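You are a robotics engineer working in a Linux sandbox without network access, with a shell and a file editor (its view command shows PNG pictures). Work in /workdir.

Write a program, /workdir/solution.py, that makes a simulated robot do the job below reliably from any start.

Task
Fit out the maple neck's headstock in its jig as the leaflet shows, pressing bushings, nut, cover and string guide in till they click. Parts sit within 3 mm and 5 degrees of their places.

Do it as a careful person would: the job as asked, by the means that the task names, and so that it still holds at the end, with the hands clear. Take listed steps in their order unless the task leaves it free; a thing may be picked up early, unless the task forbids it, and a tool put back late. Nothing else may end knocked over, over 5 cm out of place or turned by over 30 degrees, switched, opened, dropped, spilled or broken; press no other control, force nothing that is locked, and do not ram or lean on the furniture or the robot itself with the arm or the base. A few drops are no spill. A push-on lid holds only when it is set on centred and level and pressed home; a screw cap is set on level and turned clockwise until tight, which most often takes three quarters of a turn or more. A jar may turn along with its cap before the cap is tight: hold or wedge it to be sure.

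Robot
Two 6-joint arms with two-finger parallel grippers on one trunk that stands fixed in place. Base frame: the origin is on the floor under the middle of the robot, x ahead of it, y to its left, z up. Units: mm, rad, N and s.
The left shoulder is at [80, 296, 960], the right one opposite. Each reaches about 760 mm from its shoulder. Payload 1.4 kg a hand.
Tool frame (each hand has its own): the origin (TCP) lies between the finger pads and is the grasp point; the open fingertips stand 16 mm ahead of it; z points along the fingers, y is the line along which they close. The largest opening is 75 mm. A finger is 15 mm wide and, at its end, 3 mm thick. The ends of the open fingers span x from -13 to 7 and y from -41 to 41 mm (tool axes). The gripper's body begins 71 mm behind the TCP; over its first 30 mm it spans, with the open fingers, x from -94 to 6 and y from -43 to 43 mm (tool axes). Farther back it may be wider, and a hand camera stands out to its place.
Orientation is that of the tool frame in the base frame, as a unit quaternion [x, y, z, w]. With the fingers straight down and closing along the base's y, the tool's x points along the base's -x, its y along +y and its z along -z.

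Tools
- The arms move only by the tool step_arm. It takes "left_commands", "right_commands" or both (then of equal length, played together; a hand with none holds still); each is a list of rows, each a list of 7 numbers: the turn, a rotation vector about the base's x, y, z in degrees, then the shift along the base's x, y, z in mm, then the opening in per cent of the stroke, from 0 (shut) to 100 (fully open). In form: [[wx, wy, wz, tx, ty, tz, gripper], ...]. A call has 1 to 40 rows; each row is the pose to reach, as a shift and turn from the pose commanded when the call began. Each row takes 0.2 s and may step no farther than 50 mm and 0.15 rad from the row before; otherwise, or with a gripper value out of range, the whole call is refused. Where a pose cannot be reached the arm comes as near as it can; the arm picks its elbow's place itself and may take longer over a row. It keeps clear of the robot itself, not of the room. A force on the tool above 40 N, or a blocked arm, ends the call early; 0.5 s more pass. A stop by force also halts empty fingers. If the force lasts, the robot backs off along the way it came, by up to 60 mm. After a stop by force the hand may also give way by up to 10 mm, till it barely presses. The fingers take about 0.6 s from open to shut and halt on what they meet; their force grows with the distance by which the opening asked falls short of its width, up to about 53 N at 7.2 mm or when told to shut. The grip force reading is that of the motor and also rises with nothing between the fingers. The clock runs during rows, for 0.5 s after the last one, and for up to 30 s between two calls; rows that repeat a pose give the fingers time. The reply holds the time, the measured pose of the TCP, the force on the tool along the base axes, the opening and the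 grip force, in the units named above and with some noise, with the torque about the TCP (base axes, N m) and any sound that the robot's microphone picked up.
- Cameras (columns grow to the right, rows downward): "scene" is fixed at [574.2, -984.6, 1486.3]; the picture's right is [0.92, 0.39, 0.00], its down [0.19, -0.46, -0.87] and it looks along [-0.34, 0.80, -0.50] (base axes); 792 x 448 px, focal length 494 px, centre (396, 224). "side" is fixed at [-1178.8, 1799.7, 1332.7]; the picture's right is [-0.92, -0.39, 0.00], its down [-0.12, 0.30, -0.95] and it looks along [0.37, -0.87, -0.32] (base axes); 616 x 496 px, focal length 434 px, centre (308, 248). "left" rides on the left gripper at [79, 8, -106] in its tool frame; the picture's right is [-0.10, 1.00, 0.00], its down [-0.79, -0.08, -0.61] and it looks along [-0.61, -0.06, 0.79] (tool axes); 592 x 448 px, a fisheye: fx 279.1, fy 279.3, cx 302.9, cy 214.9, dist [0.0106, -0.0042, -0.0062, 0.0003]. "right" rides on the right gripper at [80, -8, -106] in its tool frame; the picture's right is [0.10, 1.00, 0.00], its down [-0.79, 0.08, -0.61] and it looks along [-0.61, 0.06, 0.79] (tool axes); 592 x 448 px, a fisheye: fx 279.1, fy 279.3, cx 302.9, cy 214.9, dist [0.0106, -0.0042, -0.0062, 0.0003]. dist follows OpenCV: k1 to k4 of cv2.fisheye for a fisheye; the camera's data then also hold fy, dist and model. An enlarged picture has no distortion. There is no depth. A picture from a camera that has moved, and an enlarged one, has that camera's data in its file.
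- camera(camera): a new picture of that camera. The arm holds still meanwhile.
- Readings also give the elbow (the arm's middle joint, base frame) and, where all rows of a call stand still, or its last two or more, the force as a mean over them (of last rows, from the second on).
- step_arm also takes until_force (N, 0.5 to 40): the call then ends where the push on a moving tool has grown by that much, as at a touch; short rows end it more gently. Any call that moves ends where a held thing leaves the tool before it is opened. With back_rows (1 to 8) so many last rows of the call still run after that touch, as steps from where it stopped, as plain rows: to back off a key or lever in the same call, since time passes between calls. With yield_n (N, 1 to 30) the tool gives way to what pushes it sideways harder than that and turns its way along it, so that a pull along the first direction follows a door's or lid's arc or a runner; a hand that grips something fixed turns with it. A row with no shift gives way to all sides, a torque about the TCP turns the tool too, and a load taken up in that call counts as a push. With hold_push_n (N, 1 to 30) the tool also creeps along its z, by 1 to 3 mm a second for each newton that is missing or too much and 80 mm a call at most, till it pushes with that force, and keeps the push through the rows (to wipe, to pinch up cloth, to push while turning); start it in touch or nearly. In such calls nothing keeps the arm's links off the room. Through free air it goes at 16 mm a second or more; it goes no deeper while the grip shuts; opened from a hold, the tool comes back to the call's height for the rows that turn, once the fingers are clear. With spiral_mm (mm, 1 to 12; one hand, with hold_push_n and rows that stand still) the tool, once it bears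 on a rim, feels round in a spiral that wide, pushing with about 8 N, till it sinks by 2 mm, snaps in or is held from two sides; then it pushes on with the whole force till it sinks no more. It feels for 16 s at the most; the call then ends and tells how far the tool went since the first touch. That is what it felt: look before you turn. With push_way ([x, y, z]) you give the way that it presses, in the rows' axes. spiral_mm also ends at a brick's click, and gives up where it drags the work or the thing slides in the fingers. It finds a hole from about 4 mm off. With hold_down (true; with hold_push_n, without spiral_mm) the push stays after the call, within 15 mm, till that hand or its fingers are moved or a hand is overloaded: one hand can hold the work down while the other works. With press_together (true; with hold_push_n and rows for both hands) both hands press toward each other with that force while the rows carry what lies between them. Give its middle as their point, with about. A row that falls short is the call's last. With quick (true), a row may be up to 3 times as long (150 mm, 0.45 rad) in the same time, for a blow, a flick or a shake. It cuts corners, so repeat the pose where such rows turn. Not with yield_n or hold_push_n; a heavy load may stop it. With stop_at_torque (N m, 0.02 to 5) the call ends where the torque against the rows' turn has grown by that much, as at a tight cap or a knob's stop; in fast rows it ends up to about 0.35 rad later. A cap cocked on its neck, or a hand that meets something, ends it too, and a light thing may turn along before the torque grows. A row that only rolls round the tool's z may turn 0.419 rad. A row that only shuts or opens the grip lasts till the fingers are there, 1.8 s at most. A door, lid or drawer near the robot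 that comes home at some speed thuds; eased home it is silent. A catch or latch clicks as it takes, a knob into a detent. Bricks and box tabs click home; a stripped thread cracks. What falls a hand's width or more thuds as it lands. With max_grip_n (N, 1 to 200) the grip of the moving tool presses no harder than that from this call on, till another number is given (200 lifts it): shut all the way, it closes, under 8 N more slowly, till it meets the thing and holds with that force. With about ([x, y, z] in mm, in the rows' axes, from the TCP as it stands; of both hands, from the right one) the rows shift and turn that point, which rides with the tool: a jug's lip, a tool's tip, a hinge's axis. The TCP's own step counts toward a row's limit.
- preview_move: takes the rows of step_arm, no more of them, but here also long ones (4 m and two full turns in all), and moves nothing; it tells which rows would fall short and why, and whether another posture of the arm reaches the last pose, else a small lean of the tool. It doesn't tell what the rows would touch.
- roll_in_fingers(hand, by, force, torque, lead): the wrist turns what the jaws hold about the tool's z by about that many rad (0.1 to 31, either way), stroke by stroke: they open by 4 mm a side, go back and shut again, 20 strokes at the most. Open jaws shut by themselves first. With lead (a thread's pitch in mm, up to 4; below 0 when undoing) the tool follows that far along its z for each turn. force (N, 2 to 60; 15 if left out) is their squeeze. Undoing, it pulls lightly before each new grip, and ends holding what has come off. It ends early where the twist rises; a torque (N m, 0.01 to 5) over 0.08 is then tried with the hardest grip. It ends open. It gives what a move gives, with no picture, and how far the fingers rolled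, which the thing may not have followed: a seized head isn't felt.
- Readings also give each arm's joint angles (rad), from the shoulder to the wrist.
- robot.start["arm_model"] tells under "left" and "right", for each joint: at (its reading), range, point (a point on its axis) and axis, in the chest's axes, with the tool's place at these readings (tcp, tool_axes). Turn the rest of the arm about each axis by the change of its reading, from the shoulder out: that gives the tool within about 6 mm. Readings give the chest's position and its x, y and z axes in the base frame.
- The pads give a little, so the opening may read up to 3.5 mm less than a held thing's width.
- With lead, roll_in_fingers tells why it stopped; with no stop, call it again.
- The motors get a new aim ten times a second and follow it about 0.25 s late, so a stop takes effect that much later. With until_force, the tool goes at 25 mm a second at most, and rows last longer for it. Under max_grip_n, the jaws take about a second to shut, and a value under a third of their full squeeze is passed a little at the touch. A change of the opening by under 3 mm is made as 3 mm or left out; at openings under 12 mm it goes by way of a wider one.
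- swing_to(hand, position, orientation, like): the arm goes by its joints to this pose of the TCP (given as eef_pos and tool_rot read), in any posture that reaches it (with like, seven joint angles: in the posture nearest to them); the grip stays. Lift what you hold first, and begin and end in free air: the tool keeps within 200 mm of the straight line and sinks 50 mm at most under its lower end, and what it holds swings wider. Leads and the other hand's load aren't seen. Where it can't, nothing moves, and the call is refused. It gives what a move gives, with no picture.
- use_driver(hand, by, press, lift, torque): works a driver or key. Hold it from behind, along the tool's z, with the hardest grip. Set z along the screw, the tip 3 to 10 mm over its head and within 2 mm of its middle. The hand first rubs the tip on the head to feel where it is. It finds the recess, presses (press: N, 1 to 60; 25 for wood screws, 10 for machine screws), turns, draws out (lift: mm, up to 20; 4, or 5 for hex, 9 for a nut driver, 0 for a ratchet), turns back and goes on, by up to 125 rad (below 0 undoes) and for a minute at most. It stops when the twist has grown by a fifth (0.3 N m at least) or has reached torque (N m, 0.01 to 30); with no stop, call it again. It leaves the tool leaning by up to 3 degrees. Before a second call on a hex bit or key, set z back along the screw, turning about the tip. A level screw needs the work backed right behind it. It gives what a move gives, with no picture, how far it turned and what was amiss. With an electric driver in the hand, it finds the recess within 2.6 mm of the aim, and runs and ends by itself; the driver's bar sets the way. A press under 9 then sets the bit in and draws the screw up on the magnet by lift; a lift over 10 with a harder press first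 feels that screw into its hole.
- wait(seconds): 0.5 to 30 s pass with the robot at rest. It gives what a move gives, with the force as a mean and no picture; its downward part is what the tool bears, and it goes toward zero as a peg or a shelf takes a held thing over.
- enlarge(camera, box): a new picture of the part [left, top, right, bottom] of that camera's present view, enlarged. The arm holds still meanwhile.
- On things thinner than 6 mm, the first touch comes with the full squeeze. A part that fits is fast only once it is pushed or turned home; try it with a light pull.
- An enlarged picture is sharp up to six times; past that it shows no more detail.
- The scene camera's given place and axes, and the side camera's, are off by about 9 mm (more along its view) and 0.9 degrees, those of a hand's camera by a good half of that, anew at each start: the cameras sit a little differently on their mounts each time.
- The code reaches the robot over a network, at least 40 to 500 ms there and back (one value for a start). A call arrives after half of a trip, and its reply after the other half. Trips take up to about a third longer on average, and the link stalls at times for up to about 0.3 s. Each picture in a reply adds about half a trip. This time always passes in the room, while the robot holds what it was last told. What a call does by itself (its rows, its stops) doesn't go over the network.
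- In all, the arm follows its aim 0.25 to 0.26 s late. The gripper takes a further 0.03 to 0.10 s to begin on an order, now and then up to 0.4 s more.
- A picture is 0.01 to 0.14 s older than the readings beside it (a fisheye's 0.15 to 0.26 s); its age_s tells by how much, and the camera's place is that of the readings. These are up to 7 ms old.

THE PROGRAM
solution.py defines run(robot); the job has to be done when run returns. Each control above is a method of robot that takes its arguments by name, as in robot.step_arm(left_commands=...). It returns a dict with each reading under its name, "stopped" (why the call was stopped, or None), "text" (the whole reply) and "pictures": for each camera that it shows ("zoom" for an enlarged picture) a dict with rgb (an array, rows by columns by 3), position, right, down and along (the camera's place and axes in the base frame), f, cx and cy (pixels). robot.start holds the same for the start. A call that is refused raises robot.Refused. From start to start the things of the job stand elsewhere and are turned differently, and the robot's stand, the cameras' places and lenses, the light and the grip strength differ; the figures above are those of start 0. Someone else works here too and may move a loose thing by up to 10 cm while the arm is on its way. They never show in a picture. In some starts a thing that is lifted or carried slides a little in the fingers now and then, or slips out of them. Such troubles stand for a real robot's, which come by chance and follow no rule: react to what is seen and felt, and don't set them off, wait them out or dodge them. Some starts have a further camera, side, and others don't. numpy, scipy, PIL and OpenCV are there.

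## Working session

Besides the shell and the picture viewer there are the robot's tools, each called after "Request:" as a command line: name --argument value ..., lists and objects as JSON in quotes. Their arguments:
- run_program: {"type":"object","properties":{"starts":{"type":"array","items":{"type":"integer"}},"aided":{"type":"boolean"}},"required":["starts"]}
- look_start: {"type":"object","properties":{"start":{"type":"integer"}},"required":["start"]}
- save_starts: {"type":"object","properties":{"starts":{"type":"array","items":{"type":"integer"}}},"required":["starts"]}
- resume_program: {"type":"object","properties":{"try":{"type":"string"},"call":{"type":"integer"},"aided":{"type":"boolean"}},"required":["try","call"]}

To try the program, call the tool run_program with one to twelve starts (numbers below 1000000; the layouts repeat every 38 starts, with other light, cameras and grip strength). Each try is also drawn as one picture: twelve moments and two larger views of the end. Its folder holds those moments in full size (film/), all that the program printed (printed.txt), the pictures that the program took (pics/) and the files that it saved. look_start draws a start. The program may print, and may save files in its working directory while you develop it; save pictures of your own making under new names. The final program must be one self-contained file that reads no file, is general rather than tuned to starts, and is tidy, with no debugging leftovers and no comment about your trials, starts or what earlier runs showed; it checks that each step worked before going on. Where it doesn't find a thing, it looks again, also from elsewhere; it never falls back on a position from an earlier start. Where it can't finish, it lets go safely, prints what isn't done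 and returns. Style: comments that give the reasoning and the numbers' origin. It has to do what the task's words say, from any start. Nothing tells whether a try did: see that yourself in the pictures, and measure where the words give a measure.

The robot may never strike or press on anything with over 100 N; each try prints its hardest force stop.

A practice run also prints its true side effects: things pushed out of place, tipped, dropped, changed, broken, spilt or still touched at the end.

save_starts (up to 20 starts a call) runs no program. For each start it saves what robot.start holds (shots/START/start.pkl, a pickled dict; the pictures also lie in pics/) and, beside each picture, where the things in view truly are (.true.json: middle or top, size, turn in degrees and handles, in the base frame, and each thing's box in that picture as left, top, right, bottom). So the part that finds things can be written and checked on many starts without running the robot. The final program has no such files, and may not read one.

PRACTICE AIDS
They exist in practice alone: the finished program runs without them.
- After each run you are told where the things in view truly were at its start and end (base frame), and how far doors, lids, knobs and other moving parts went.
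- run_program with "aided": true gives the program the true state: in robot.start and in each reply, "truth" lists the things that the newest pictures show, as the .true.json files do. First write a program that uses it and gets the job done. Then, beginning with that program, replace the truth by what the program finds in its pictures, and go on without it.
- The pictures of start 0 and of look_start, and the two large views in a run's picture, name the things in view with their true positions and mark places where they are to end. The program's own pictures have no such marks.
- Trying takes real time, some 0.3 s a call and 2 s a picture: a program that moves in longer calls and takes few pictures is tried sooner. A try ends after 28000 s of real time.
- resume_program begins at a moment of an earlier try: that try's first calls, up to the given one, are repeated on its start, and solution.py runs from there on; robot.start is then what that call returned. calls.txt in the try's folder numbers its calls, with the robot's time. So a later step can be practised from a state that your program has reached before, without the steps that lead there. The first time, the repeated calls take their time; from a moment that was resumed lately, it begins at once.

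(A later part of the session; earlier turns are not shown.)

```bash
cd /workdir && cat dev/src/h_neck.py dev/src/i_run.py
```

```text
# --------------------------------------------------------------------------- carrying the neck

POSTS = POCKET + HEADS.top - NECK_SEAT  # how far above its seat the neck meets the posts
CRADLE_END = 568.0  # along the neck: on this edge of the cradle it turns while its head is up


class NeckCarry:
    """Both hands take the neck to the jig and lay its heel in the cradle. Then the right one lowers the headstock.

    A far jig is reached only with the fingers leaning outward. The neck creeps in any grip that is
    not flat on its sides, so it is gripped upright and rolled along with the hands.
    """

    WEIGHT = 5.0  # N, from how far the arms sink under it
    HIGH = POSTS + 28  # two arms that hold one thing keep their height only to some 10 mm

    def __init__(self, eyes):
        self.eyes, self.bench, self.arms = eyes, eyes.bench, eyes.arms
        self.right, self.left = self.arms
        self.start, self.seat = self.bench.neck.T, raised(self.bench.jig.T, NECK_SEAT)
        self.seat[:2, 3] = np.mean([carry(head.T, (0, 0, 30)) for head in self.bench.all_of(HEADS)], 0)[:2]
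        self.openings = {self.right: 62, self.left: 73}  # the neck is 44 and 55 mm wide at the hands
        plans = {}
        for self.roll in range(0, 19, 2):
            plans[self.roll] = self.choose(self.right, (135, 128, 160), 90), self.choose(self.left, (480, 440, 400), -90)
        self.roll = min(plans, key=lambda roll: (roll / 8) ** 2 + sum(cost for cost, _ in plans[roll]))
        self.grips = {arm: grip for arm, (_, grip) in zip(self.arms, plans[self.roll])}
        for arm, grip in self.grips.items():  # DEV
            print('neck grip', arm.side, 'roll', self.roll, 'y %.0f tilt %.0f room %.2f' % (grip[1, 3], lean_of(grip @ spin(y=180)), arm.room(self.over(POSTS) @ grip)))  # DEV
        self.bias = {arm: np.zeros(3) for arm in self.arms}  # what each hand's aim has been found to need

    def over(self, head, heel=0.0, back=0.0, aside=0.0, roll=0.0):
        """The rolled neck's pose with its headstock's middle and its heel's low edge so high over their seats.

        It is drawn `back` mm toward its head, and the heel lies `aside` mm outward.
        """
        roll = max(roll, self.roll)
        pitch, yaw = np.degrees([heel + 29 * np.sin(np.radians(roll)) - head, -aside]) / CRADLE_END
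        return self.seat @ shift(0, -back, head + 3) @ spin(pitch, 0, yaw) @ spin(y=-roll) @ shift(z=-3)

    def choose(self, arm, places, yaw):
        """The best grip (tool pose in the neck's frame) at one of the places along the neck, and its cost."""
        grid = np.array(list(itertools.product(places, range(-10, 41, 5))))  # farther tilted, the camera would meet the posts
        grips = np.array([shift(y=y) @ pinch(18, 6, tilt, yaw) for y, tilt in grid])
        stations = self.start, self.over(self.HIGH, 30, 10, 9), self.over(self.HIGH), self.over(self.roll / 2)
        tools = np.array([T @ grips for T in stations])
        points = hand_points(self.openings[arm]) @ np.swapaxes(tools[..., :3, :3], -1, -2) + tools[..., None, :3, 3]
        clear = self.bench.clearance(points, self.bench.neck).min((0, 2))
        cost = (3 * np.maximum(0, 1 - arm.room(tools).min(0) / 0.2) ** 2 + 3 * np.maximum(0, 1 - clear) ** 2
                + (((grid - (places[0], 0)) / (150, 50)) ** 2).sum(1))
        return cost.min(), grips[cost.argmin()]

    def holders(self):
        return [arm for arm in self.arms if arm.held is not None]

    def rehearse(self):
        """Where the posts seem to the right arm when it is bent as it will be with the neck, which will hide them."""
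        arm = self.right
        arm.opening = self.openings[arm]
        self.eyes.go(arm, turned(self.over(POSTS + 18) @ self.grips[arm], arm.pivots[0], [-9])[0])
        tips = self.over(POSTS)[:3, 3]
        return carry(inv(self.eyes.lined_up(arm, self.bench.jig, (0, 0, PLATE), 75).error), tips) - tips

    def see(self, arm, T, spread):
        view = hide_fingers(arm.look(around(carry(arm.tool(), (25, 0, 0)), 90)))
        place = view.tool[:3, 3]
        fit = Fit(NECK, [view], T, spread, 3.0, frame=shift(*place))
        for pitch in (0, 4, -4, 8, -8, 12, -12):  # it may have slid, or swung down at its other end
            if fit.support < 0.7:
                guess = shift(*place) @ spin(x=pitch) @ shift(*-place) @ T
                fit = max(fit, locate(NECK, view, guess, place, 12, 3, (0, -5, -10)), key=lambda other: other.support)
        print('   neck', arm.side, s6(shift(*-view.tool[:3, 3]) @ fit.T @ inv(T) @ shift(*view.tool[:3, 3])), '%.2f %d' % (fit.support, fit.count), 'w %.1f' % arm.width)  # DEV
        if fit.support < 0.55:
            raise Failure(f'the neck is not at the {arm.side} hand')
        return fit.T

    def regard(self, arm):
        """See how the neck sits in a hand. Gives its pose."""
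        T = self.see(arm, arm.tool() @ arm.held, (2, 2, 2, 0.04, 0.04, 0.02))
        arm.held = inv(arm.tool()) @ T
        print('      at', s6(inv(self.seat) @ T), 'elbow %.2f' % arm.q[2])  # DEV
        return T

    def handy(self, arm, T):
        """The neck's pose T, rolled as far as the arm needs to reach its grip. On the bench there is no room to roll."""
        poses = np.array([T @ shift(z=18) @ spin(y=-roll) @ shift(z=-18) for roll in range(19 if T[2, 3] > BENCH + 15 else 1)])
        return poses[np.minimum(arm.room(shift(z=40) @ poses @ self.grips[arm]), 0.1).argmax()]

    def take(self, T, arms):
        """Grip the neck, which lies at T, with those of the arms that don't hold it yet."""
        free, seen = [arm for arm in arms if arm.held is None], {}
        self.eyes.busy = list(arms)
        for arm in free:
            arm.opening = self.openings[arm]
            arm.travel(raised(self.handy(arm, T) @ self.grips[arm], 40), max(CRUISE + 30, T[2, 3] + 60))
        for arm in free:
            seen[arm] = self.handy(arm, self.see(arm, T, (2, 2, 1, 0.005, 0.005, 0.01)))
            arm.land(seen[arm] @ self.grips[arm], (0, 0, 0), (1.5, 1.5))
        for arm in free:
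            arm.opening, arm.held = 0, inv(arm.tool()) @ seen[arm]
        run_arms({arm: [arm.q_aim] for arm in arms})
        for arm in arms:
            self.regard(arm)
            arm.load = self.WEIGHT / 2

    def goal(self, arm, T):
        """The hand's pose that has the neck at T. The grip keeps its planned turn, so that no errors add up."""
        tool = T @ self.grips[arm]
        tool[:3, 3] = (T @ inv(arm.held))[:3, 3] + self.bias[arm]
        return tool

    def bring(self, way, step):
        """Carry the neck through a list of poses."""
        plans = {arm: [arm.tool()] for arm in self.holders()}
        for T in way:
            count = max(len(between(poses[-1], self.goal(arm, T), step)) for arm, poses in plans.items())
            for arm, poses in plans.items():
                poses += between(poses[-1], self.goal(arm, T), count=count)
        run_arms({arm: arm.aims(arm.through(poses[1:] + poses[-1:] * 2)) for arm, poses in plans.items()})
        if any(arm.width < 30 for arm in plans):
            raise Failure('a hand has lost the neck')

    def set_heel(self):
        """Lay the heel between the cradle's cheeks, which stand 12 mm high and leave it 2.7 mm on each side.

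        Rolled by 8 degrees or more, its near edge dips in from well outside, and it slides home against the near cheek.
        """
        left, end = self.left, (-29, CRADLE_END, 0)
        for aside in (9, 14, 6, 18):
            left.load = self.WEIGHT / 2
            self.bring([self.over(self.HIGH, 26, 10, aside, 8)] * 2 + [self.over(self.HIGH, 8, 10, aside, 8)], 8)
            print('   heel', carry(inv(self.seat) @ self.regard(left), end) - end)  # DEV
            left.load = 0
            self.bring([self.over(self.HIGH, 0, 10, aside, 8), self.over(self.HIGH, -3, 10, -9, 8), self.over(self.HIGH, -3, 10, -5)], 3)
            off = carry(inv(self.seat) @ self.regard(left), end) - end
            print('   heel down', off)  # DEV
            if off[2] < 5 and off[0] < 4:
                return
        raise Failure('the heel does not go into the cradle')

    def hover(self, offset, height):
        """Come down to `height` over the seat, again and again, till the holes are within about 1 mm of the posts.

        The hand comes from the side each time, so that the base joint takes up its play the same way.
        """
        arm = self.right
        for count in range(1, 13):
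            self.bring([self.over(height + up, 0, back, -6) for up, back in ((11, 0), (11, 14), (11, 14), (11, 0), (0, 0))], 4)
            miss = (self.over(height) - self.regard(arm))[:3, 3] + offset
            print('   miss', height, miss, self.bias[arm])  # DEV
            if max(norm(miss[:2]) / 1.1, -miss[2] / 3.5) < 0.9 + 0.1 * count:
                return
            # The neck turns about its heel, so the holes move 1.3 times as far as the hand. Heights scatter most.
            self.bias[arm] = np.clip(self.bias[arm] + miss / (1.3, 1, 2) / min(0.7 + 0.5 * count, 3), -14, 14)

    def lower_head(self, offset):
        """Lower the headstock over the posts, which the holes clear by 2.2 mm, and then over their collars."""
        arm, rows = self.right, 21 * np.sin(np.radians(self.roll))  # the near holes lie so much lower, the far ones higher
        offset = offset + (0, 0, 1.5)  # the links bend under the load, unread
        self.bias[arm] = offset + (0, 3, 0)  # the heel drags in the cradle

        def height():
            return (self.regard(arm) - self.seat)[2, 3] - offset[2]

        for aside in [np.zeros(3)] * 2 + list(ring(0, 0, 0, 2.5, 7)[[0, 3, 6, 2, 5, 1, 4]]):
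            if height() < POSTS - rows - 5:
                break
            arm.load = 0.65 * self.WEIGHT
            self.bring([self.over(POSTS + rows + 14, 0, 0, -6)], 4)
            self.hover(offset + aside, POSTS + rows + 5)
            self.bring([self.over(POSTS - rows - 5, 0, 0, -6)], 3)
            arm.load = 0.35 * self.WEIGHT
            self.bring([self.over(POSTS - rows - 9, 0, 0, -6)], 3)
        else:
            raise Failure('the posts do not enter the holes')
        arm.load, self.bias[arm] = 0, offset
        rest = self.over(1.5 * rows, 0, 0, -6)  # its near edge rests on the machine heads
        self.bring([rest], 3)
        # The collars are 7 mm high and leave under 1 mm of play. Strokes to and fro pass the place where the neck drops.
        for way in ring(0, 0, 0, 1, 7)[[0, 3, 6, 2, 5, 1, 4] * 2]:
            print('   down', height(), 1.5 * rows, s6(inv(self.seat) @ arm.tool() @ arm.held))  # DEV
            if height() < 1.5 * rows + 1.2:
                break
            arm.push(shift(*2 * way) @ self.goal(arm, rest), 3 * way + DOWN, (0, 0, 0), 6)
        arm.ease()

    def release(self, arms):
        """Open slowly, so that a rolled neck settles flat in the fingers, and rise."""
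        for part in (0, 0.15, 0.3, 1):
            for arm in arms:
                arm.opening, arm.load, arm.held = self.openings[arm] - 16 * (1 - part), 0, None
            run_arms({arm: [arm.q_aim] * 2 for arm in arms})
        for arm in arms:
            arm.move(raised(arm.tool(), 50), 10)

    def carry_across(self):
        self.take(self.start, self.arms)
        self.bring([raised(self.start, 15)], 5)
        self.bring([raised(self.start, NECK_SEAT + self.HIGH)] * 2, 15)
        for arm in self.arms:
            self.regard(arm)
        self.bring([self.over(self.HIGH, 30, 10)], 20)
        self.bias[self.right][2] = 0.6 * (self.over(self.HIGH) - self.regard(self.right))[2, 3]
        self.set_heel()
        self.release([self.left])
        self.eyes.park(self.right)

    def measure(self):
        """See how the neck lies on the jig, free of the hands."""
        arm, middle = self.right, carry(self.seat, (0, 20, HEADSTOCK))
        self.eyes.go(arm, vantage(arm, middle, 85, 10))
        view = self.bench.mask(arm.look(around(middle, 80)))
        fit = locate(NECK, view, self.seat, middle, 20, 3, range(0, 36, 7))
        if fit.support < 0.6:
            raise Failure('the neck is not on the jig')
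        flat = shift(*fit.T[:3, 3]) @ spin(z=yaw_of(fit.T))
        level = Fit(NECK, [view], flat, (3, 3, 3, 0.005, 0.005, 0.01), 2.0)  # it tells the height better
        print('neck', s6(inv(self.seat) @ fit.T), s6(inv(self.seat) @ level.T), '%.2f %.2f %d' % (fit.support, level.support, fit.count))  # DEV
        self.bench.neck = Thing(NECK, (level if level.support > fit.support - 0.05 else fit).T)
        return self.bench.neck.T, view

    def see_posts(self, neck, view):
        """See that a post stands in each hole, and where."""
        view.uncover()
        hide_fingers(view)
        for head in self.bench.all_of(HEADS):
            post = neck @ shift(z=-NECK_SEAT) @ head.seat
            fit = Fit(POST, [view], post, (1.5, 1.5, 0.3, 0.002, 0.002, 0.002), 2.0, neck[2, 3] + HEADSTOCK + 0.5)
            print('post', s6(inv(post) @ fit.T), '%.2f %d' % (fit.support, fit.count))  # DEV
            if fit.support < 0.5:
                raise Failure('a post does not stand in its hole')
            head.T = fit.T

    def run(self):
        offset = self.rehearse()
        self.carry_across()
        for _ in range(4):
            try:
                self.lower_head(offset)
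            except Failure:
                print('MISHAP in lower_head')  # DEV
                if self.right.width > 30:  # one that has slipped out is simply taken up again
                    raise
            self.release([self.right])
            T, view = self.measure()
            if abs(T[2, 3] - self.seat[2, 3]) < 2.8 and lean_of(inv(self.seat) @ T) < 0.9:
                return self.see_posts(T, view)
            self.take(T, [self.right])
        raise Failure('the neck does not come to lie flat')

    def retreat(self):
        """After a mishap: lay the neck back where it was taken."""
        for arm in self.holders():
            if arm.width < 30:
                self.release([arm])
        T = self.regard(self.holders()[0]) if self.holders() else self.bench.neck.T
        if abs(T[2, 3] - BENCH) > 3 or lean_of(T) > 1:
            self.take(T, self.arms)
            top = self.seat[2, 3] + self.HIGH
            self.bias = {arm: np.zeros(3) for arm in self.arms}
            if T[0, 3] > self.seat[0, 3] - 100:
                self.bring([raised(self.regard(self.right), 20), self.over(self.HIGH, 30, 10)], 4)
            else:
                self.bring([raised(T, 20)], 4)
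            self.bring([raised(self.start, top - BENCH)] * 2 + [raised(self.start, 12)], 15)
            for arm in self.arms:
                arm.load = 0
            self.bring([self.start], 3)
        if self.holders():
            self.release(self.holders())

# --------------------------------------------------------------------------- the job

# The seats, in the jig's frame and in the neck's. The buttons point outward. The far row comes first.
HEAD_SEATS = [shift(x, y, POCKET) @ spin(z=0 if x > 0 else 180) for x, y in HOLES[::-1]]
NECK_SEATS = {BUSHINGS: [shift(x, y, HEADSTOCK - BUSHINGS.entry) for x, y in HOLES[::-1]],
              NUTS: [shift(*NUT_SLOT, FRETBOARD - NUTS.entry)],
              COVERS: [shift(*COVER_SLOT, HEADSTOCK - COVERS.entry)],
              GUIDES: [shift(*GUIDE_HOLE, HEADSTOCK - GUIDES.entry)]}


class Job(Hands):
    """The leaflet's steps."""

    def fill(self, kind, base, seats, middle):
        """Fit a part in each seat, and check them all together."""
        parts = self.bench.all_of(kind)
        for _ in range(4):
            for seat in seats:
                if not any(part.seat is not None and norm((part.seat - seat)[:3, 3]) < 1 for part in parts):
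                    self.install(kind, base, seat)
            views = self.views_of(base, middle)
            astray = [part for part in parts if not self.is_seated(views, part, base.T @ part.seat)]
            if not astray or kind.press is not None:
                return
            for part in astray:
                part.T = part.seat = None
            self.hunt(kind, carry(base.T, middle))
        raise Failure(f'not every {kind.name} stays in its place')

    def fit_heads(self):
        self.fill(HEADS, self.bench.jig, HEAD_SEATS, (0, 0, PLATE))

    def lower_neck(self):
        for _ in range(4):
            carrier = NeckCarry(self)
            try:
                return carrier.run()
            except Failure as failure:
                print('MISHAP', failure)  # DEV
                carrier.retreat()
            self.find_neck(carrier.start, 30)
            self.fit_heads()
        raise Failure('the neck does not go onto the jig')

    def fit_on_neck(self, kind):
        seats = NECK_SEATS[kind]
        self.fill(kind, self.bench.neck, seats, np.mean(seats, 0)[:3, 3])

    def finish(self):
        """Lay down whatever is still in a hand, and take the hands away."""
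        for arm in self.busy:
            with contextlib.suppress(Failure):
                if arm.held is not None:
                    place = arm.tool()[:3, 3]
                    hang = place[2] - (arm.tool() @ arm.held)[2, 3]
                    arm.load = 0
                    arm.move(raised(arm.tool(), min(0, self.bench.ground(place) + max(hang, 18) - place[2])), 4)
                    arm.grip(min(arm.width + 16, 75))
                    arm.held = None
        for arm in self.busy:
            try:
                arm.travel(self.rest_pose(arm), CRUISE + 30)
            except Failure:
                arm.swing(arm.angles(self.rest_pose(arm)))
        self.busy = []

    def steps(self):
        return [('finding the things', lambda: (self.calibrate(), self.survey())),
                ('the machine heads', self.fit_heads),
                ('the neck', self.lower_neck),
                ('the bushings', lambda: self.fit_on_neck(BUSHINGS)),
                ('the nut', lambda: self.fit_on_neck(NUTS)),
                ('the truss rod cover', lambda: self.fit_on_neck(COVERS)),
                ('the string guide', lambda: self.fit_on_neck(GUIDES))]


def run(robot):
    job = Job(robot)
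    steps, setbacks = job.steps(), 0
    while steps and setbacks < 4:  # a step that is begun again leaves alone what it has done
        try:
            steps[0][1]()
            checkpoint(job, str(8 - len(steps)))  # DEV
            steps.pop(0)
        except (Failure, ArithmeticError, ValueError, cv2.error) as failure:
            print(f'Trouble with {steps[0][0]}: {failure}.')
            __import__('traceback').print_exc(file=_out)  # DEV
            setbacks += 1
            job.finish()
    job.finish()
    print('Not done: ' + ', '.join(name for name, _ in steps) if steps else 'The headstock is fitted out.')
```

```bash
cd /workdir && cat dev/src/a_geom.py dev/src/b_shapes.py dev/src/c_vision.py
```

```text
"""Fit out a guitar neck's headstock in its jig."""
import contextlib
import dataclasses
import functools
import itertools

import cv2
import numpy as np
from scipy.spatial import ConvexHull
from scipy.spatial.transform import Rotation


class Failure(Exception):
    """A step did not work."""


class Stopped(Failure):
    """The robot has ended a move early."""


# --------------------------------------------------------------------------- poses (4 x 4)

def pose(place=(0, 0, 0), turn=(0, 0, 0)):
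    T = np.eye(4)
    T[:3, :3] = cv2.Rodrigues(np.array(turn, float))[0]
    T[:3, 3] = place
    return T


def shift(x=0.0, y=0.0, z=0.0):
    return pose((x, y, z))


def spin(x=0.0, y=0.0, z=0.0):
    """A turn about the origin, from a rotation vector in degrees."""
    return pose(turn=np.radians([x, y, z]))


def raised(T, height):
    return shift(z=height) @ T


def nudge(six):
    return pose(six[:3], six[3:6])


def six_of(T):
    return np.r_[T[:3, 3], Rotation.from_matrix(T[:3, :3]).as_rotvec()]


def inv(T):
    U = np.eye(4)
    U[:3, :3] = T[:3, :3].T
    U[:3, 3] = -T[:3, 3] @ T[:3, :3]
    return U


def carry(T, points):
    return np.asarray(points, float) @ T[:3, :3].T + T[:3, 3]


def gap(A, B):
    """The shift and the turn, both in base axes, that lead from pose(s) A to pose(s) B."""
    way = B[..., :3, 3] - A[..., :3, 3]
    turn = Rotation.from_matrix((B[..., :3, :3] @ np.swapaxes(A[..., :3, :3], -1, -2)).reshape(-1, 3, 3))
    return np.concatenate([way, turn.as_rotvec().reshape(way.shape)], -1)


def between(A, B, step=20.0, count=None):
    """Evenly spaced poses on the straight way from A (left out) to B."""
    way = gap(A, B)
    count = count or int(max(norm(way[:3]) / step, norm(way[3:]) / 0.1)) + 1
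    poses = []
    for part in np.arange(1, count + 1) / count:
        T = pose(turn=part * way[3:]) @ A
        T[:3, 3] = A[:3, 3] + part * way[:3]
        poses.append(T)
    return poses


def norm(v):
    return np.linalg.norm(v, axis=-1)


def unit(v):
    return v / np.maximum(norm(v), 1e-9)[..., None]


def yaw_of(T):
    return np.degrees(np.arctan2(T[1, 0], T[0, 0]))


def lean_of(T):
    """The angle between the pose's z axis and the vertical, in degrees."""
    return np.degrees(np.arccos(np.clip(T[2, 2], -1, 1)))


def wrap(degrees, period=360):
    return (degrees + period / 2) % period - period / 2


# --------------------------------------------------------------------------- shapes
# A tone says how the inside of an edge differs from its outside: (lighter, yellower).
GOLD, WHITE, STEEL, BLACK = (-0.2, 1.0), (0.6, -0.8), (0.0, -1.0), (-0.8, -0.6)
LIGHTER, DARKER, ANY = (1.0, 0.0), (-1.0, 0.0), (0.0, 0.0)


def trace(corners, step, closed=True):
    """Points about `step` apart along a polygon, with the direction of travel at each."""
    corners = np.array(corners, float)
    if closed:
        corners = np.vstack([corners, corners[:1]])
    legs = np.diff(corners, axis=0)
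    ends = np.cumsum(norm(legs))
    count = max(2, int(ends[-1] / step))
    at = (np.arange(count) + 0.5) * ends[-1] / count
    leg = np.searchsorted(ends, at)
    way = unit(legs[leg])
    return corners[leg + 1] - way * (ends[leg] - at)[:, None], way


def mark(corners, tone, step=1.0, closed=True):
    """An edge drawn on a level face, running anticlockwise as seen from above."""
    return *trace(corners, step, closed), tone


def ring(x, y, z, radius, count=32):
    angle = np.arange(count) * 2 * np.pi / count
    return np.c_[x + radius * np.cos(angle), y + radius * np.sin(angle), np.full(count, z)]


def oblong(x, y, z, size_x, size_y):
    return [(x + i * size_x / 2, y + j * size_y / 2, z) for i, j in ((-1, -1), (1, -1), (1, 1), (-1, 1))]


def lathe(*profile):
    """Points of a body of revolution about z, from (radius, height) pairs."""
    return np.vstack([ring(0, 0, z, radius) for radius, z in profile])


def block(low, high, radius=0.0):
    """Points of a box whose edges are rounded with this radius."""
    corners = np.array(list(itertools.product(*zip(np.add(low, radius), np.subtract(high, radius)))))
    ball = unit(np.array([v for v in itertools.product((-2, -1, 0, 1, 2), repeat=3) if 2 in np.abs(v)], float))
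    return (corners[:, None] + radius * ball).reshape(-1, 3)


class Solid:
    """A convex body."""

    def __init__(self, points, tone=ANY):
        hull = ConvexHull(points)
        self.points = hull.points[hull.vertices]
        self.planes = np.unique(hull.equations.round(3), axis=0)
        self.tone = tone

    def outline(self, eye, step):
        """Its silhouette from `eye`, running anticlockwise as seen from there."""
        ahead = unit(self.points.mean(0) - eye)
        right = unit(np.cross(ahead, (0.3, 0.5, 0.81)))
        rays = self.points - eye
        flat = np.c_[rays @ right, rays @ np.cross(right, ahead)] / (rays @ ahead)[:, None]
        return trace(self.points[cv2.convexHull(1000 * flat.astype('f4'), returnPoints=False).ravel()], step)

    def crossed(self, eye, points):
        """How far along each ray from `eye` (1 is at its point) the body begins; inf on a miss."""
        height = self.planes[:, :3] @ eye + self.planes[:, 3]
        rate = (points - eye) @ self.planes[:, :3].T
        at = -height / np.where(np.abs(rate) < 1e-9, 1e-9, rate)
        enter, leave = np.where(rate < 0, at, 0).max(1), np.where(rate >= 0, at, np.inf).min(1)
        return np.where(enter < leave, enter, np.inf)


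class Shape:
    """Convex solids, of which the silhouette shows (a point every `step` mm), and marks.

    `bulk` lists the convex bodies that the hand must keep clear of, where these are not the solids.
    """

    def __init__(self, solids=(), marks=(), step=1.0, bulk=None):
        self.solids, self.marks, self.step = list(solids), list(marks), step
        self.bulk = [np.array(body, float) for body in bulk or [solid.points for solid in self.solids]]
        self.points = np.vstack([solid.points for solid in self.solids] + [edge[0] for edge in self.marks])

    def edges(self, eye):
        """Points, directions and tones of the edges seen from `eye` (in the shape's own frame)."""
        found = list(self.marks)
        for solid in self.solids:
            points, way = solid.outline(eye, self.step)
            keep = np.ones(len(points), bool)
            for other in self.solids:
                if other is not solid:
                    # An edge in front of a solid of its own colour shows as little as a hidden one.
                    keep &= other.crossed(eye, points) > (1e9 if other.tone == solid.tone else 1)
            found.append((points[keep], way[keep], solid.tone))
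        return (np.vstack([f[0] for f in found]), np.vstack([f[1] for f in found]),
                np.vstack([np.tile(f[2], (len(f[0]), 1)) for f in found]))


def colour_all(tone, *bodies):
    return [Solid(points, tone) for points in bodies]


# All sizes below were measured from enlarged pictures, in mm. Heights count from the bench's top,
# which the calibration holds at BENCH.
BENCH = 740.0

# Neck: the origin lies on its underside, below the middle pair of holes; y points to the heel.
HEADSTOCK, FRETBOARD, NUT_END, HEEL = 14.0, 26.0, 118.0, 578.0
HOLES = [(x, y) for x in (-21, 21) for y in (-38, 0, 38)]
GUIDE_HOLE, COVER_SLOT, NUT_SLOT = (0, 19), (0, 76), (0, 114.7)
FRETS = NUT_END + 648 * (1 - 2 ** (-np.arange(20) / 12))
DOTS = [(x, FRETS[n - 1:n + 1].mean()) for n in (3, 5, 7, 9, 12, 15, 17, 19) for x in ((-11, 11) if n == 12 else (0,))]
RIM = [(12, -68), (28, -63), (34, -52), (36, 58)]
NECK = Shape(
    [Solid([(side * half, y, z) for side in (-1, 1) for half, y in ((21.5, NUT_END), (29, HEEL))
            for z in (20.5, FRETBOARD)], BLACK)],
    [mark(ring(x, y, HEADSTOCK, 5.1), DARKER) for x, y in HOLES]
    + [mark(ring(*GUIDE_HOLE, HEADSTOCK, 2.25), DARKER), mark(oblong(*COVER_SLOT, HEADSTOCK, 8.8, 16.7), DARKER),
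       mark([(x, y, HEADSTOCK) for x, y in [(-x, y) for x, y in RIM[::-1]] + RIM], ANY, 3.0, closed=False)]
    + [mark(ring(x, y, FRETBOARD + 0.3, 2.93), LIGHTER, 0.7) for x, y in DOTS], step=5.0,
    bulk=[block((-36, -68, 0), (36, 94, HEADSTOCK)), block((-23, 102, 0), (23, 111, 24.6)),
          block((-26, NUT_END, 0), (26, 350, FRETBOARD)), block((-29, 350, 0), (29, HEEL, FRETBOARD))])
HEADSTOCK_BODY = Shape([Solid([(side * x, y, z) for side in (-1, 1) for x, y in RIM + [(22, NUT_END)] for z in (0, HEADSTOCK)])])

# Jig: the origin lies on the bench, below the middle of the plate; y points to the cradle.
PLATE, POCKET, NECK_SEAT = 22.0, 17.0, 30.0
JIG = Shape(marks=[mark(oblong(x, y, PLATE, 22.9, 18.9), ANY, 1.5) for x, y in HOLES]
            + [mark(oblong(0, 0, PLATE, 80, 120), WHITE, 2.0)],
            bulk=[block((-40, -62, 0), (40, 580, 10)), block((-40, -60, 0), (40, 60, PLATE)),
                  block((-40, 508, 0), (40, 568, 42))]
            # The leaflet's stand leans away behind the jig.
            + [block((65 + 0.55 * z, -20, 0), (400, 540, z + 40)) for z in range(0, 320, 40)])
CRADLE = Shape(marks=[mark(oblong(x, 538, 42, 8, 60), ANY, 1.5) for x in (-35.5, 35.5)])  # in the jig's frame

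# Rack: the origin lies on the bench, below the cover's place. It stands beside the jig.
RACK_TOP, RACK_BY_JIG = 12.0, shift(-100, 368)
PINS = [(0, 50 + 37 * k) for k in range(6)]
RACK = Shape(marks=[mark(oblong(0, 80, RACK_TOP, 40, 350), ANY, 2.0)],
             bulk=[block((-20, -95, 0), (20, 255, RACK_TOP))] + [ring(x, y, RACK_TOP + 6, 2.5, 8) for x, y in PINS])

# Loose parts: the origin is the middle of the underside.
HEAD = Shape(colour_all(GOLD, block((-10.8, -8.8, 0), (10.8, 8.8, 13), 1.5), lathe((2.9, 12), (2.9, 39.2), (2.1, 40)),
                        carry(shift(z=9) @ spin(y=90), lathe((2.4, 10), (2.4, 26))))
             + [Solid(block((23, -9, 6), (37, 9, 12), 2.9), WHITE)], step=0.8)
POST = Shape(colour_all(GOLD, lathe((2.9, 12), (2.9, 39.2), (2.1, 40))), [mark(ring(0, 0, 40, 2.1), ANY, 0.4)], step=0.4)
BUSHING = Shape(colour_all(GOLD, lathe((7.1, 6.4), (7.1, 10.2), (6.6, 10.7)), lathe((4.4, 0), (4.75, 0.4), (4.75, 6.9))),
                [mark(ring(0, 0, 10.7, 3.7), ANY, 0.5)], step=0.4)
NUT = Shape([Solid(block((-21.5, -3, 0), (21.5, 3, 10.8), 0.7), WHITE)], step=0.6)
COVER = Shape(colour_all(BLACK, block((-12, -15, 7.3), (12, 15, 11), 0.8), block((-4, -8, 0), (4, 8, 7.8), 0.4)), step=0.6)
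GUIDE = Shape(colour_all(ANY, lathe((6, 13.5), (6, 17.5), (4.5, 19)), lathe((3.5, 8), (3.5, 14)), lathe((2, 0), (2, 8.5))),
              [mark(ring(0, 0, 19, 4.5), ANY, 0.4)], step=0.4)

# Gripper, in the tool's frame. A finger's sections: z, from and to in x, from and to beyond the opening.
FINGER = [(14.3, -7.4, 5.85, 0, 2.8), (-12.4, -28.2, 5.7, 0.45, 7.6), (-46.7, -51.1, 5.9, 2.5, 21.6), (-72, -80, 6, 2.5, 33)]
PALM = Shape([Solid(block((-94, -48, -130), (8, 48, -58)))])


@functools.lru_cache(64)
def fingers(opening):
    sections = [[[(x, side * (opening / 2 + y), z) for x in (x0, x1) for y in (y0, y1)] for z, x0, x1, y0, y1 in FINGER]
                for side in (-1, 1)]
    return Shape([Solid(a + b, DARKER) for finger in sections for a, b in zip(finger, finger[1:])], step=0.7)

# --------------------------------------------------------------------------- seeing

def to_pixels(lens, points):
    """Pixel places of points given in the camera's frame; (0, 0) is the first pixel's middle."""
    x, y, z = np.moveaxis(points, -1, 0)
    if 'dist' in lens:
        radius = np.hypot(x, y) + 1e-9
        angle = np.arctan2(radius, z)
        gain = angle * np.polyval(np.r_[lens['dist'][::-1], 1], angle ** 2) / radius
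    else:
        gain = 1 / np.maximum(z, 1e-3)
    return np.stack([lens['cx'] + lens['f'] * gain * x, lens['cy'] + lens.get('fy', lens['f']) * gain * y], -1) - 0.5


def sample(image, pixels):
    return cv2.remap(image, pixels.astype('f4'), None, cv2.INTER_LINEAR)


def tones(rgb):
    """Lightness and yellowness as logarithms, which keep their contrast in a shadow."""
    return np.stack([np.log(rgb.mean(-1) + 40) * 1.4,
                     np.log((rgb[..., :2].mean(-1) + 12) / (rgb[..., 2] + 12)) * 1.2], -1)


class View:
    """A picture, the pose of the camera that took it, and the mask of its usable pixels."""

    def __init__(self, picture, T):
        self.lens, self.T = picture, T
        self.rgb = cv2.GaussianBlur(picture['rgb'].astype('f4'), (0, 0), 0.7)
        self.uncover()

    def uncover(self):
        self.clear = np.zeros(self.rgb.shape[:2], 'u1')
        self.clear[4:-4, 4:-4] = 1

    def project(self, points):
        return to_pixels(self.lens, carry(inv(self.T), points))

    def cover(self, shape, T, margin=1.0, floor=-np.inf):
        """Rule out the pixels that a shape hides (above `floor`), and `margin` mm round them."""
        for solid in shape.solids:
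            points = carry(T, solid.outline(carry(inv(T), self.T[:3, 3]), 3.0)[0])
            points = points[carry(inv(self.T), points)[:, 2] > 20]  # the rest lies far outside the picture
            if len(points) < 3 or points[:, 2].max() < floor:
                continue
            points[:, 2] = np.maximum(points[:, 2], floor)
            scale = self.lens['f'] / norm(points.mean(0) - self.T[:3, 3])
            outline = cv2.convexHull(np.clip(self.project(points), -9000, 9000).round().astype('i4'))
            cv2.fillConvexPoly(self.clear, outline, 0)
            cv2.polylines(self.clear, [outline], True, 0, int(2 * margin * scale) + 1)

    def edges(self, shape, T, floor=-np.inf):
        """The shape's edges that should show here: points, tones, pixels, outward normals."""
        points, way, tone = shape.edges(carry(inv(T), self.T[:3, 3]))
        world = carry(T, points)
        pixels = self.project(world)
        along = unit(self.project(carry(T, points + 0.01 * way)) - pixels)
        keep = (sample(self.clear, np.clip(pixels, -9, 9000)[None])[0] > 0) & (world[:, 2] > floor)
        distance = norm(world - self.T[:3, 3])
        keep &= distance < 2.5 * distance[keep].min(initial=np.inf)  # the far ones of a slanting view blur together
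        return points[keep], tone[keep], pixels[keep], along[keep][:, ::-1] * (-1, 1)


def find_edges(view, pixels, normals, tone, reach):
    """For each pixel, how far along its normal the nearest good edge lies, and how strong it is."""
    stride = np.maximum(reach / 12, 0.5)[:, None]
    offsets = np.arange(-16, 17) * stride
    line = pixels[:, None] + offsets[..., None] * normals[:, None]
    along = normals[:, None, ::-1] * (-1, 1) * np.maximum(stride, 0.8)[..., None]
    rgb = np.mean([sample(view.rgb, line + k * along) for k in range(-2, 3)], 0, float)
    # A logarithm would pull a blurred edge toward its dark side, so its tangent is used here.
    mean = rgb.mean(1, keepdims=True)
    profile = (tones(mean + 0.01 * (rgb - mean)) - tones(mean)) * 100
    drop = (profile[:, :-4] + profile[:, 1:-3] - profile[:, 3:-1] - profile[:, 4:]) / 2
    plain = norm(drop)
    known = np.any(tone, axis=1)[:, None]
    strength = np.where(known, 0.75 * np.maximum((drop * tone[:, None]).sum(-1), 0) + 0.25 * plain, plain)
    strength *= sample(view.clear, line[:, 2:-2]) > 0
    left, middle, right = strength[:, :-2], strength[:, 1:-1], strength[:, 2:]
    peak = offsets[:, 3:-3] + 0.5 * stride * (left - right) / np.minimum(left + right - 2 * middle, -1e-6)
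    merit = np.sqrt(middle) * (middle >= np.maximum(left, right)) * np.exp(-(peak / reach[:, None]) ** 2)
    pick = np.arange(len(pixels)), merit.argmax(1)
    return peak[pick], middle[pick] * (merit[pick] > 0)


class Fit:
    """A shape's pose from its edges in the views, starting at T, which is known to within `spread`.

    T: the pose found. info: what the pictures alone tell of it (inverse covariance of a nudge in
    the shape's frame). support: the share of the expected edges that are there. count: their number.
    """

    def __init__(self, shape, views, T, spread, reach=2.0, floor=-np.inf, frame=None):
        # `spread` holds in `frame`, if one is given. The 7th unknown: edges that all lie a little outside.
        local = np.eye(4) if frame is None else inv(frame) @ T
        about = np.eye(7)
        about[:3, :3] = about[3:6, 3:6] = local[:3, :3]
        about[:3, 3:6] = np.cross(local[:3, 3], local[:3, :3].T).T
        prior = about.T @ np.diag(np.r_[spread, 0.1] ** -2.0) @ about
        self.T, self.info, self.support, self.count = T, np.zeros((6, 6)), 0.0, 0
        for radius in np.geomspace(reach, 0.5, 5).tolist() + [0.5]:
            rows = [self.measure(shape, view, radius, floor) for view in views]
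            slope, miss, strength = (np.concatenate(column) for column in zip(*rows))
            if len(miss) < 8:
                return
            drift = np.r_[six_of(inv(T) @ self.T), 0]
            step = np.zeros(7)
            for _ in range(6):
                rest = miss - slope @ step
                # Edges are good to about 0.06 mm, but neighbours err alike: 40 count in full at most.
                weight = (strength / (strength + 0.08)) ** 2 / (1 + (3 * rest / radius) ** 2) ** 2
                weight *= min(1, 40 / len(miss)) / (0.06 * radius / 0.5) ** 2
                info = slope.T @ (slope * weight[:, None])
                step = np.linalg.solve(info + prior, slope.T @ (weight * miss) - prior @ drift)
            self.T = self.T @ nudge(step)
        self.info = info[:6, :6] - np.outer(info[6, :6], info[6, :6]) / (info[6, 6] + prior[6, 6])
        self.support = np.mean((np.abs(miss - slope @ step) < 0.25) & (strength > 0.05))
        self.count = len(miss)

    def measure(self, shape, view, radius, floor):
        points, tone, pixels, normals = view.edges(shape, self.T, floor)
        if not len(points):
            return np.zeros((0, 7)), np.zeros(0), np.zeros(0)
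        moved = view.project(carry(self.T, points[:, None] + 0.01 * np.eye(3))) - pixels[:, None]
        pull = (moved * normals[:, None]).sum(-1) / 0.01  # pixels along the normal for each mm
        scale = norm(pull)
        offset, strength = find_edges(view, pixels, normals, tone, np.maximum(radius * scale, 2.0))
        slope = np.c_[pull, np.cross(points, pull), scale] / scale[:, None]
        return slope, offset / scale, strength


def search(shape, view, poses, reach, grain=1.0, floor=-np.inf):
    """Slide the shape level, up to `reach` mm from each of the poses (which share one place).

    Gives the best pose and the share of the shape's edges that it explains. The picture is
    resampled on a level plane, `grain` mm a pixel, where sliding is a correlation.
    """
    eye = view.T[:3, 3]
    drawn = []
    for T in poses:
        points, way, tone = shape.edges(carry(inv(T), eye))
        middle = np.array(view.clear.shape[::-1]) / 2
        keep = (np.abs(view.project(carry(T, points)) - middle) < 1.2 * middle).all(1)
        keep &= (carry(T, points)[:, 2] > floor) & (unit(eye - carry(T, points))[:, 2] > 0.15)  # not seen edge-on
        if keep.sum() < 8:
            return poses[0], 0.0
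        drawn.append((carry(T, points[keep]), carry(T, (points + 0.01 * way)[keep]), tone[keep]))
    level = np.median(drawn[0][0][:, 2])

    def flatten(points):
        return (eye + (points - eye) * (level - eye[2]) / (points[:, 2:] - eye[2]))[:, :2] / grain

    every = flatten(np.vstack([d[0] for d in drawn]))
    low, pad = np.floor(every.min(0)).astype(int), int(reach / grain)
    size = np.ceil(every.max(0)).astype(int) - low + 1
    x, y = np.meshgrid(*(np.arange(a - pad, a + n + pad) * grain for a, n in zip(low, size)), indexing='ij')
    pixels = np.clip(view.project(np.dstack([x, y, np.full(x.shape, level)])), -9, 9000)
    blur = 0.4 * grain * view.lens['f'] / norm(drawn[0][0].mean(0) - eye)
    image = cv2.GaussianBlur(tones(sample(cv2.GaussianBlur(view.rgb, (0, 0), blur), pixels)), (0, 0), 1.0)
    clear = cv2.erode(sample(view.clear, pixels), np.ones((5, 5), 'u1')).astype('f4')
    gx, gy = np.gradient(image, axis=(0, 1))
    # Every clear edge counts alike, so that a faint outline that fits beats a bright one that doesn't.
    gain = clear / np.sqrt((gx ** 2 + gy ** 2).sum(-1) + 0.04 ** 2)
    gx, gy = gx * gain[..., None], gy * gain[..., None]
    fields = [*np.moveaxis(np.dstack([gx, gy]), -1, 0), (gx ** 2 - gy ** 2).sum(-1), (2 * gx * gy).sum(-1), clear]
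    best, found = -1.0, poses[0]
    for T, (points, ahead, tone) in zip(poses, drawn):
        place = flatten(points)
        tx, ty = unit(flatten(ahead) - place).T
        plain = ~np.any(tone, axis=1)
        weights = [*(-ty * tone.T), *(tx * tone.T), plain * (ty ** 2 - tx ** 2), plain * -2 * tx * ty, tx * 0 + 1]
        sums = []
        for field, weight in zip(fields, weights):
            stamp = np.zeros(size, 'f4')
            np.add.at(stamp, tuple((place.round().astype(int) - low).T), weight)
            sums.append(cv2.matchTemplate(field.astype('f4'), stamp, cv2.TM_CCORR) if weight.any() else 0)
        score = sum(sums[:-1]) / np.maximum(sums[-1], min(0.7 * len(place), 200))
        if score.max() > best:
            i, j = np.unravel_index(score.argmax(), score.shape)
            best, found = score.max(), shift((i - pad) * grain, (j - pad) * grain) @ T
    return found, best


def spots(view, centre, reach, tone, size):
    """Places within `reach` of `centre`, at its height, where a patch under `size` mm has this tone."""
    x, y = np.meshgrid(*(np.arange(c - reach, c + reach) for c in centre[:2]), indexing='ij')
    places = np.dstack([x, y, np.full(x.shape, centre[2])])
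    pixels = np.clip(view.project(places), -9, 9000)
    image = (tones(sample(view.rgb, pixels)) @ tone).astype('f4')
    clear = cv2.erode(sample(view.clear, pixels), np.ones((5, 5), 'u1')) > 0
    image[~clear] = np.median(image[clear]) if clear.any() else 0
    disc = cv2.getStructuringElement(cv2.MORPH_ELLIPSE, (size, size))
    image = cv2.GaussianBlur(cv2.morphologyEx(image, cv2.MORPH_TOPHAT, disc), (0, 0), size / 7)
    peaks = (image >= cv2.dilate(image, disc)) & (image > 0.12) & clear
    return places[peaks][np.argsort(-image[peaks])]
```

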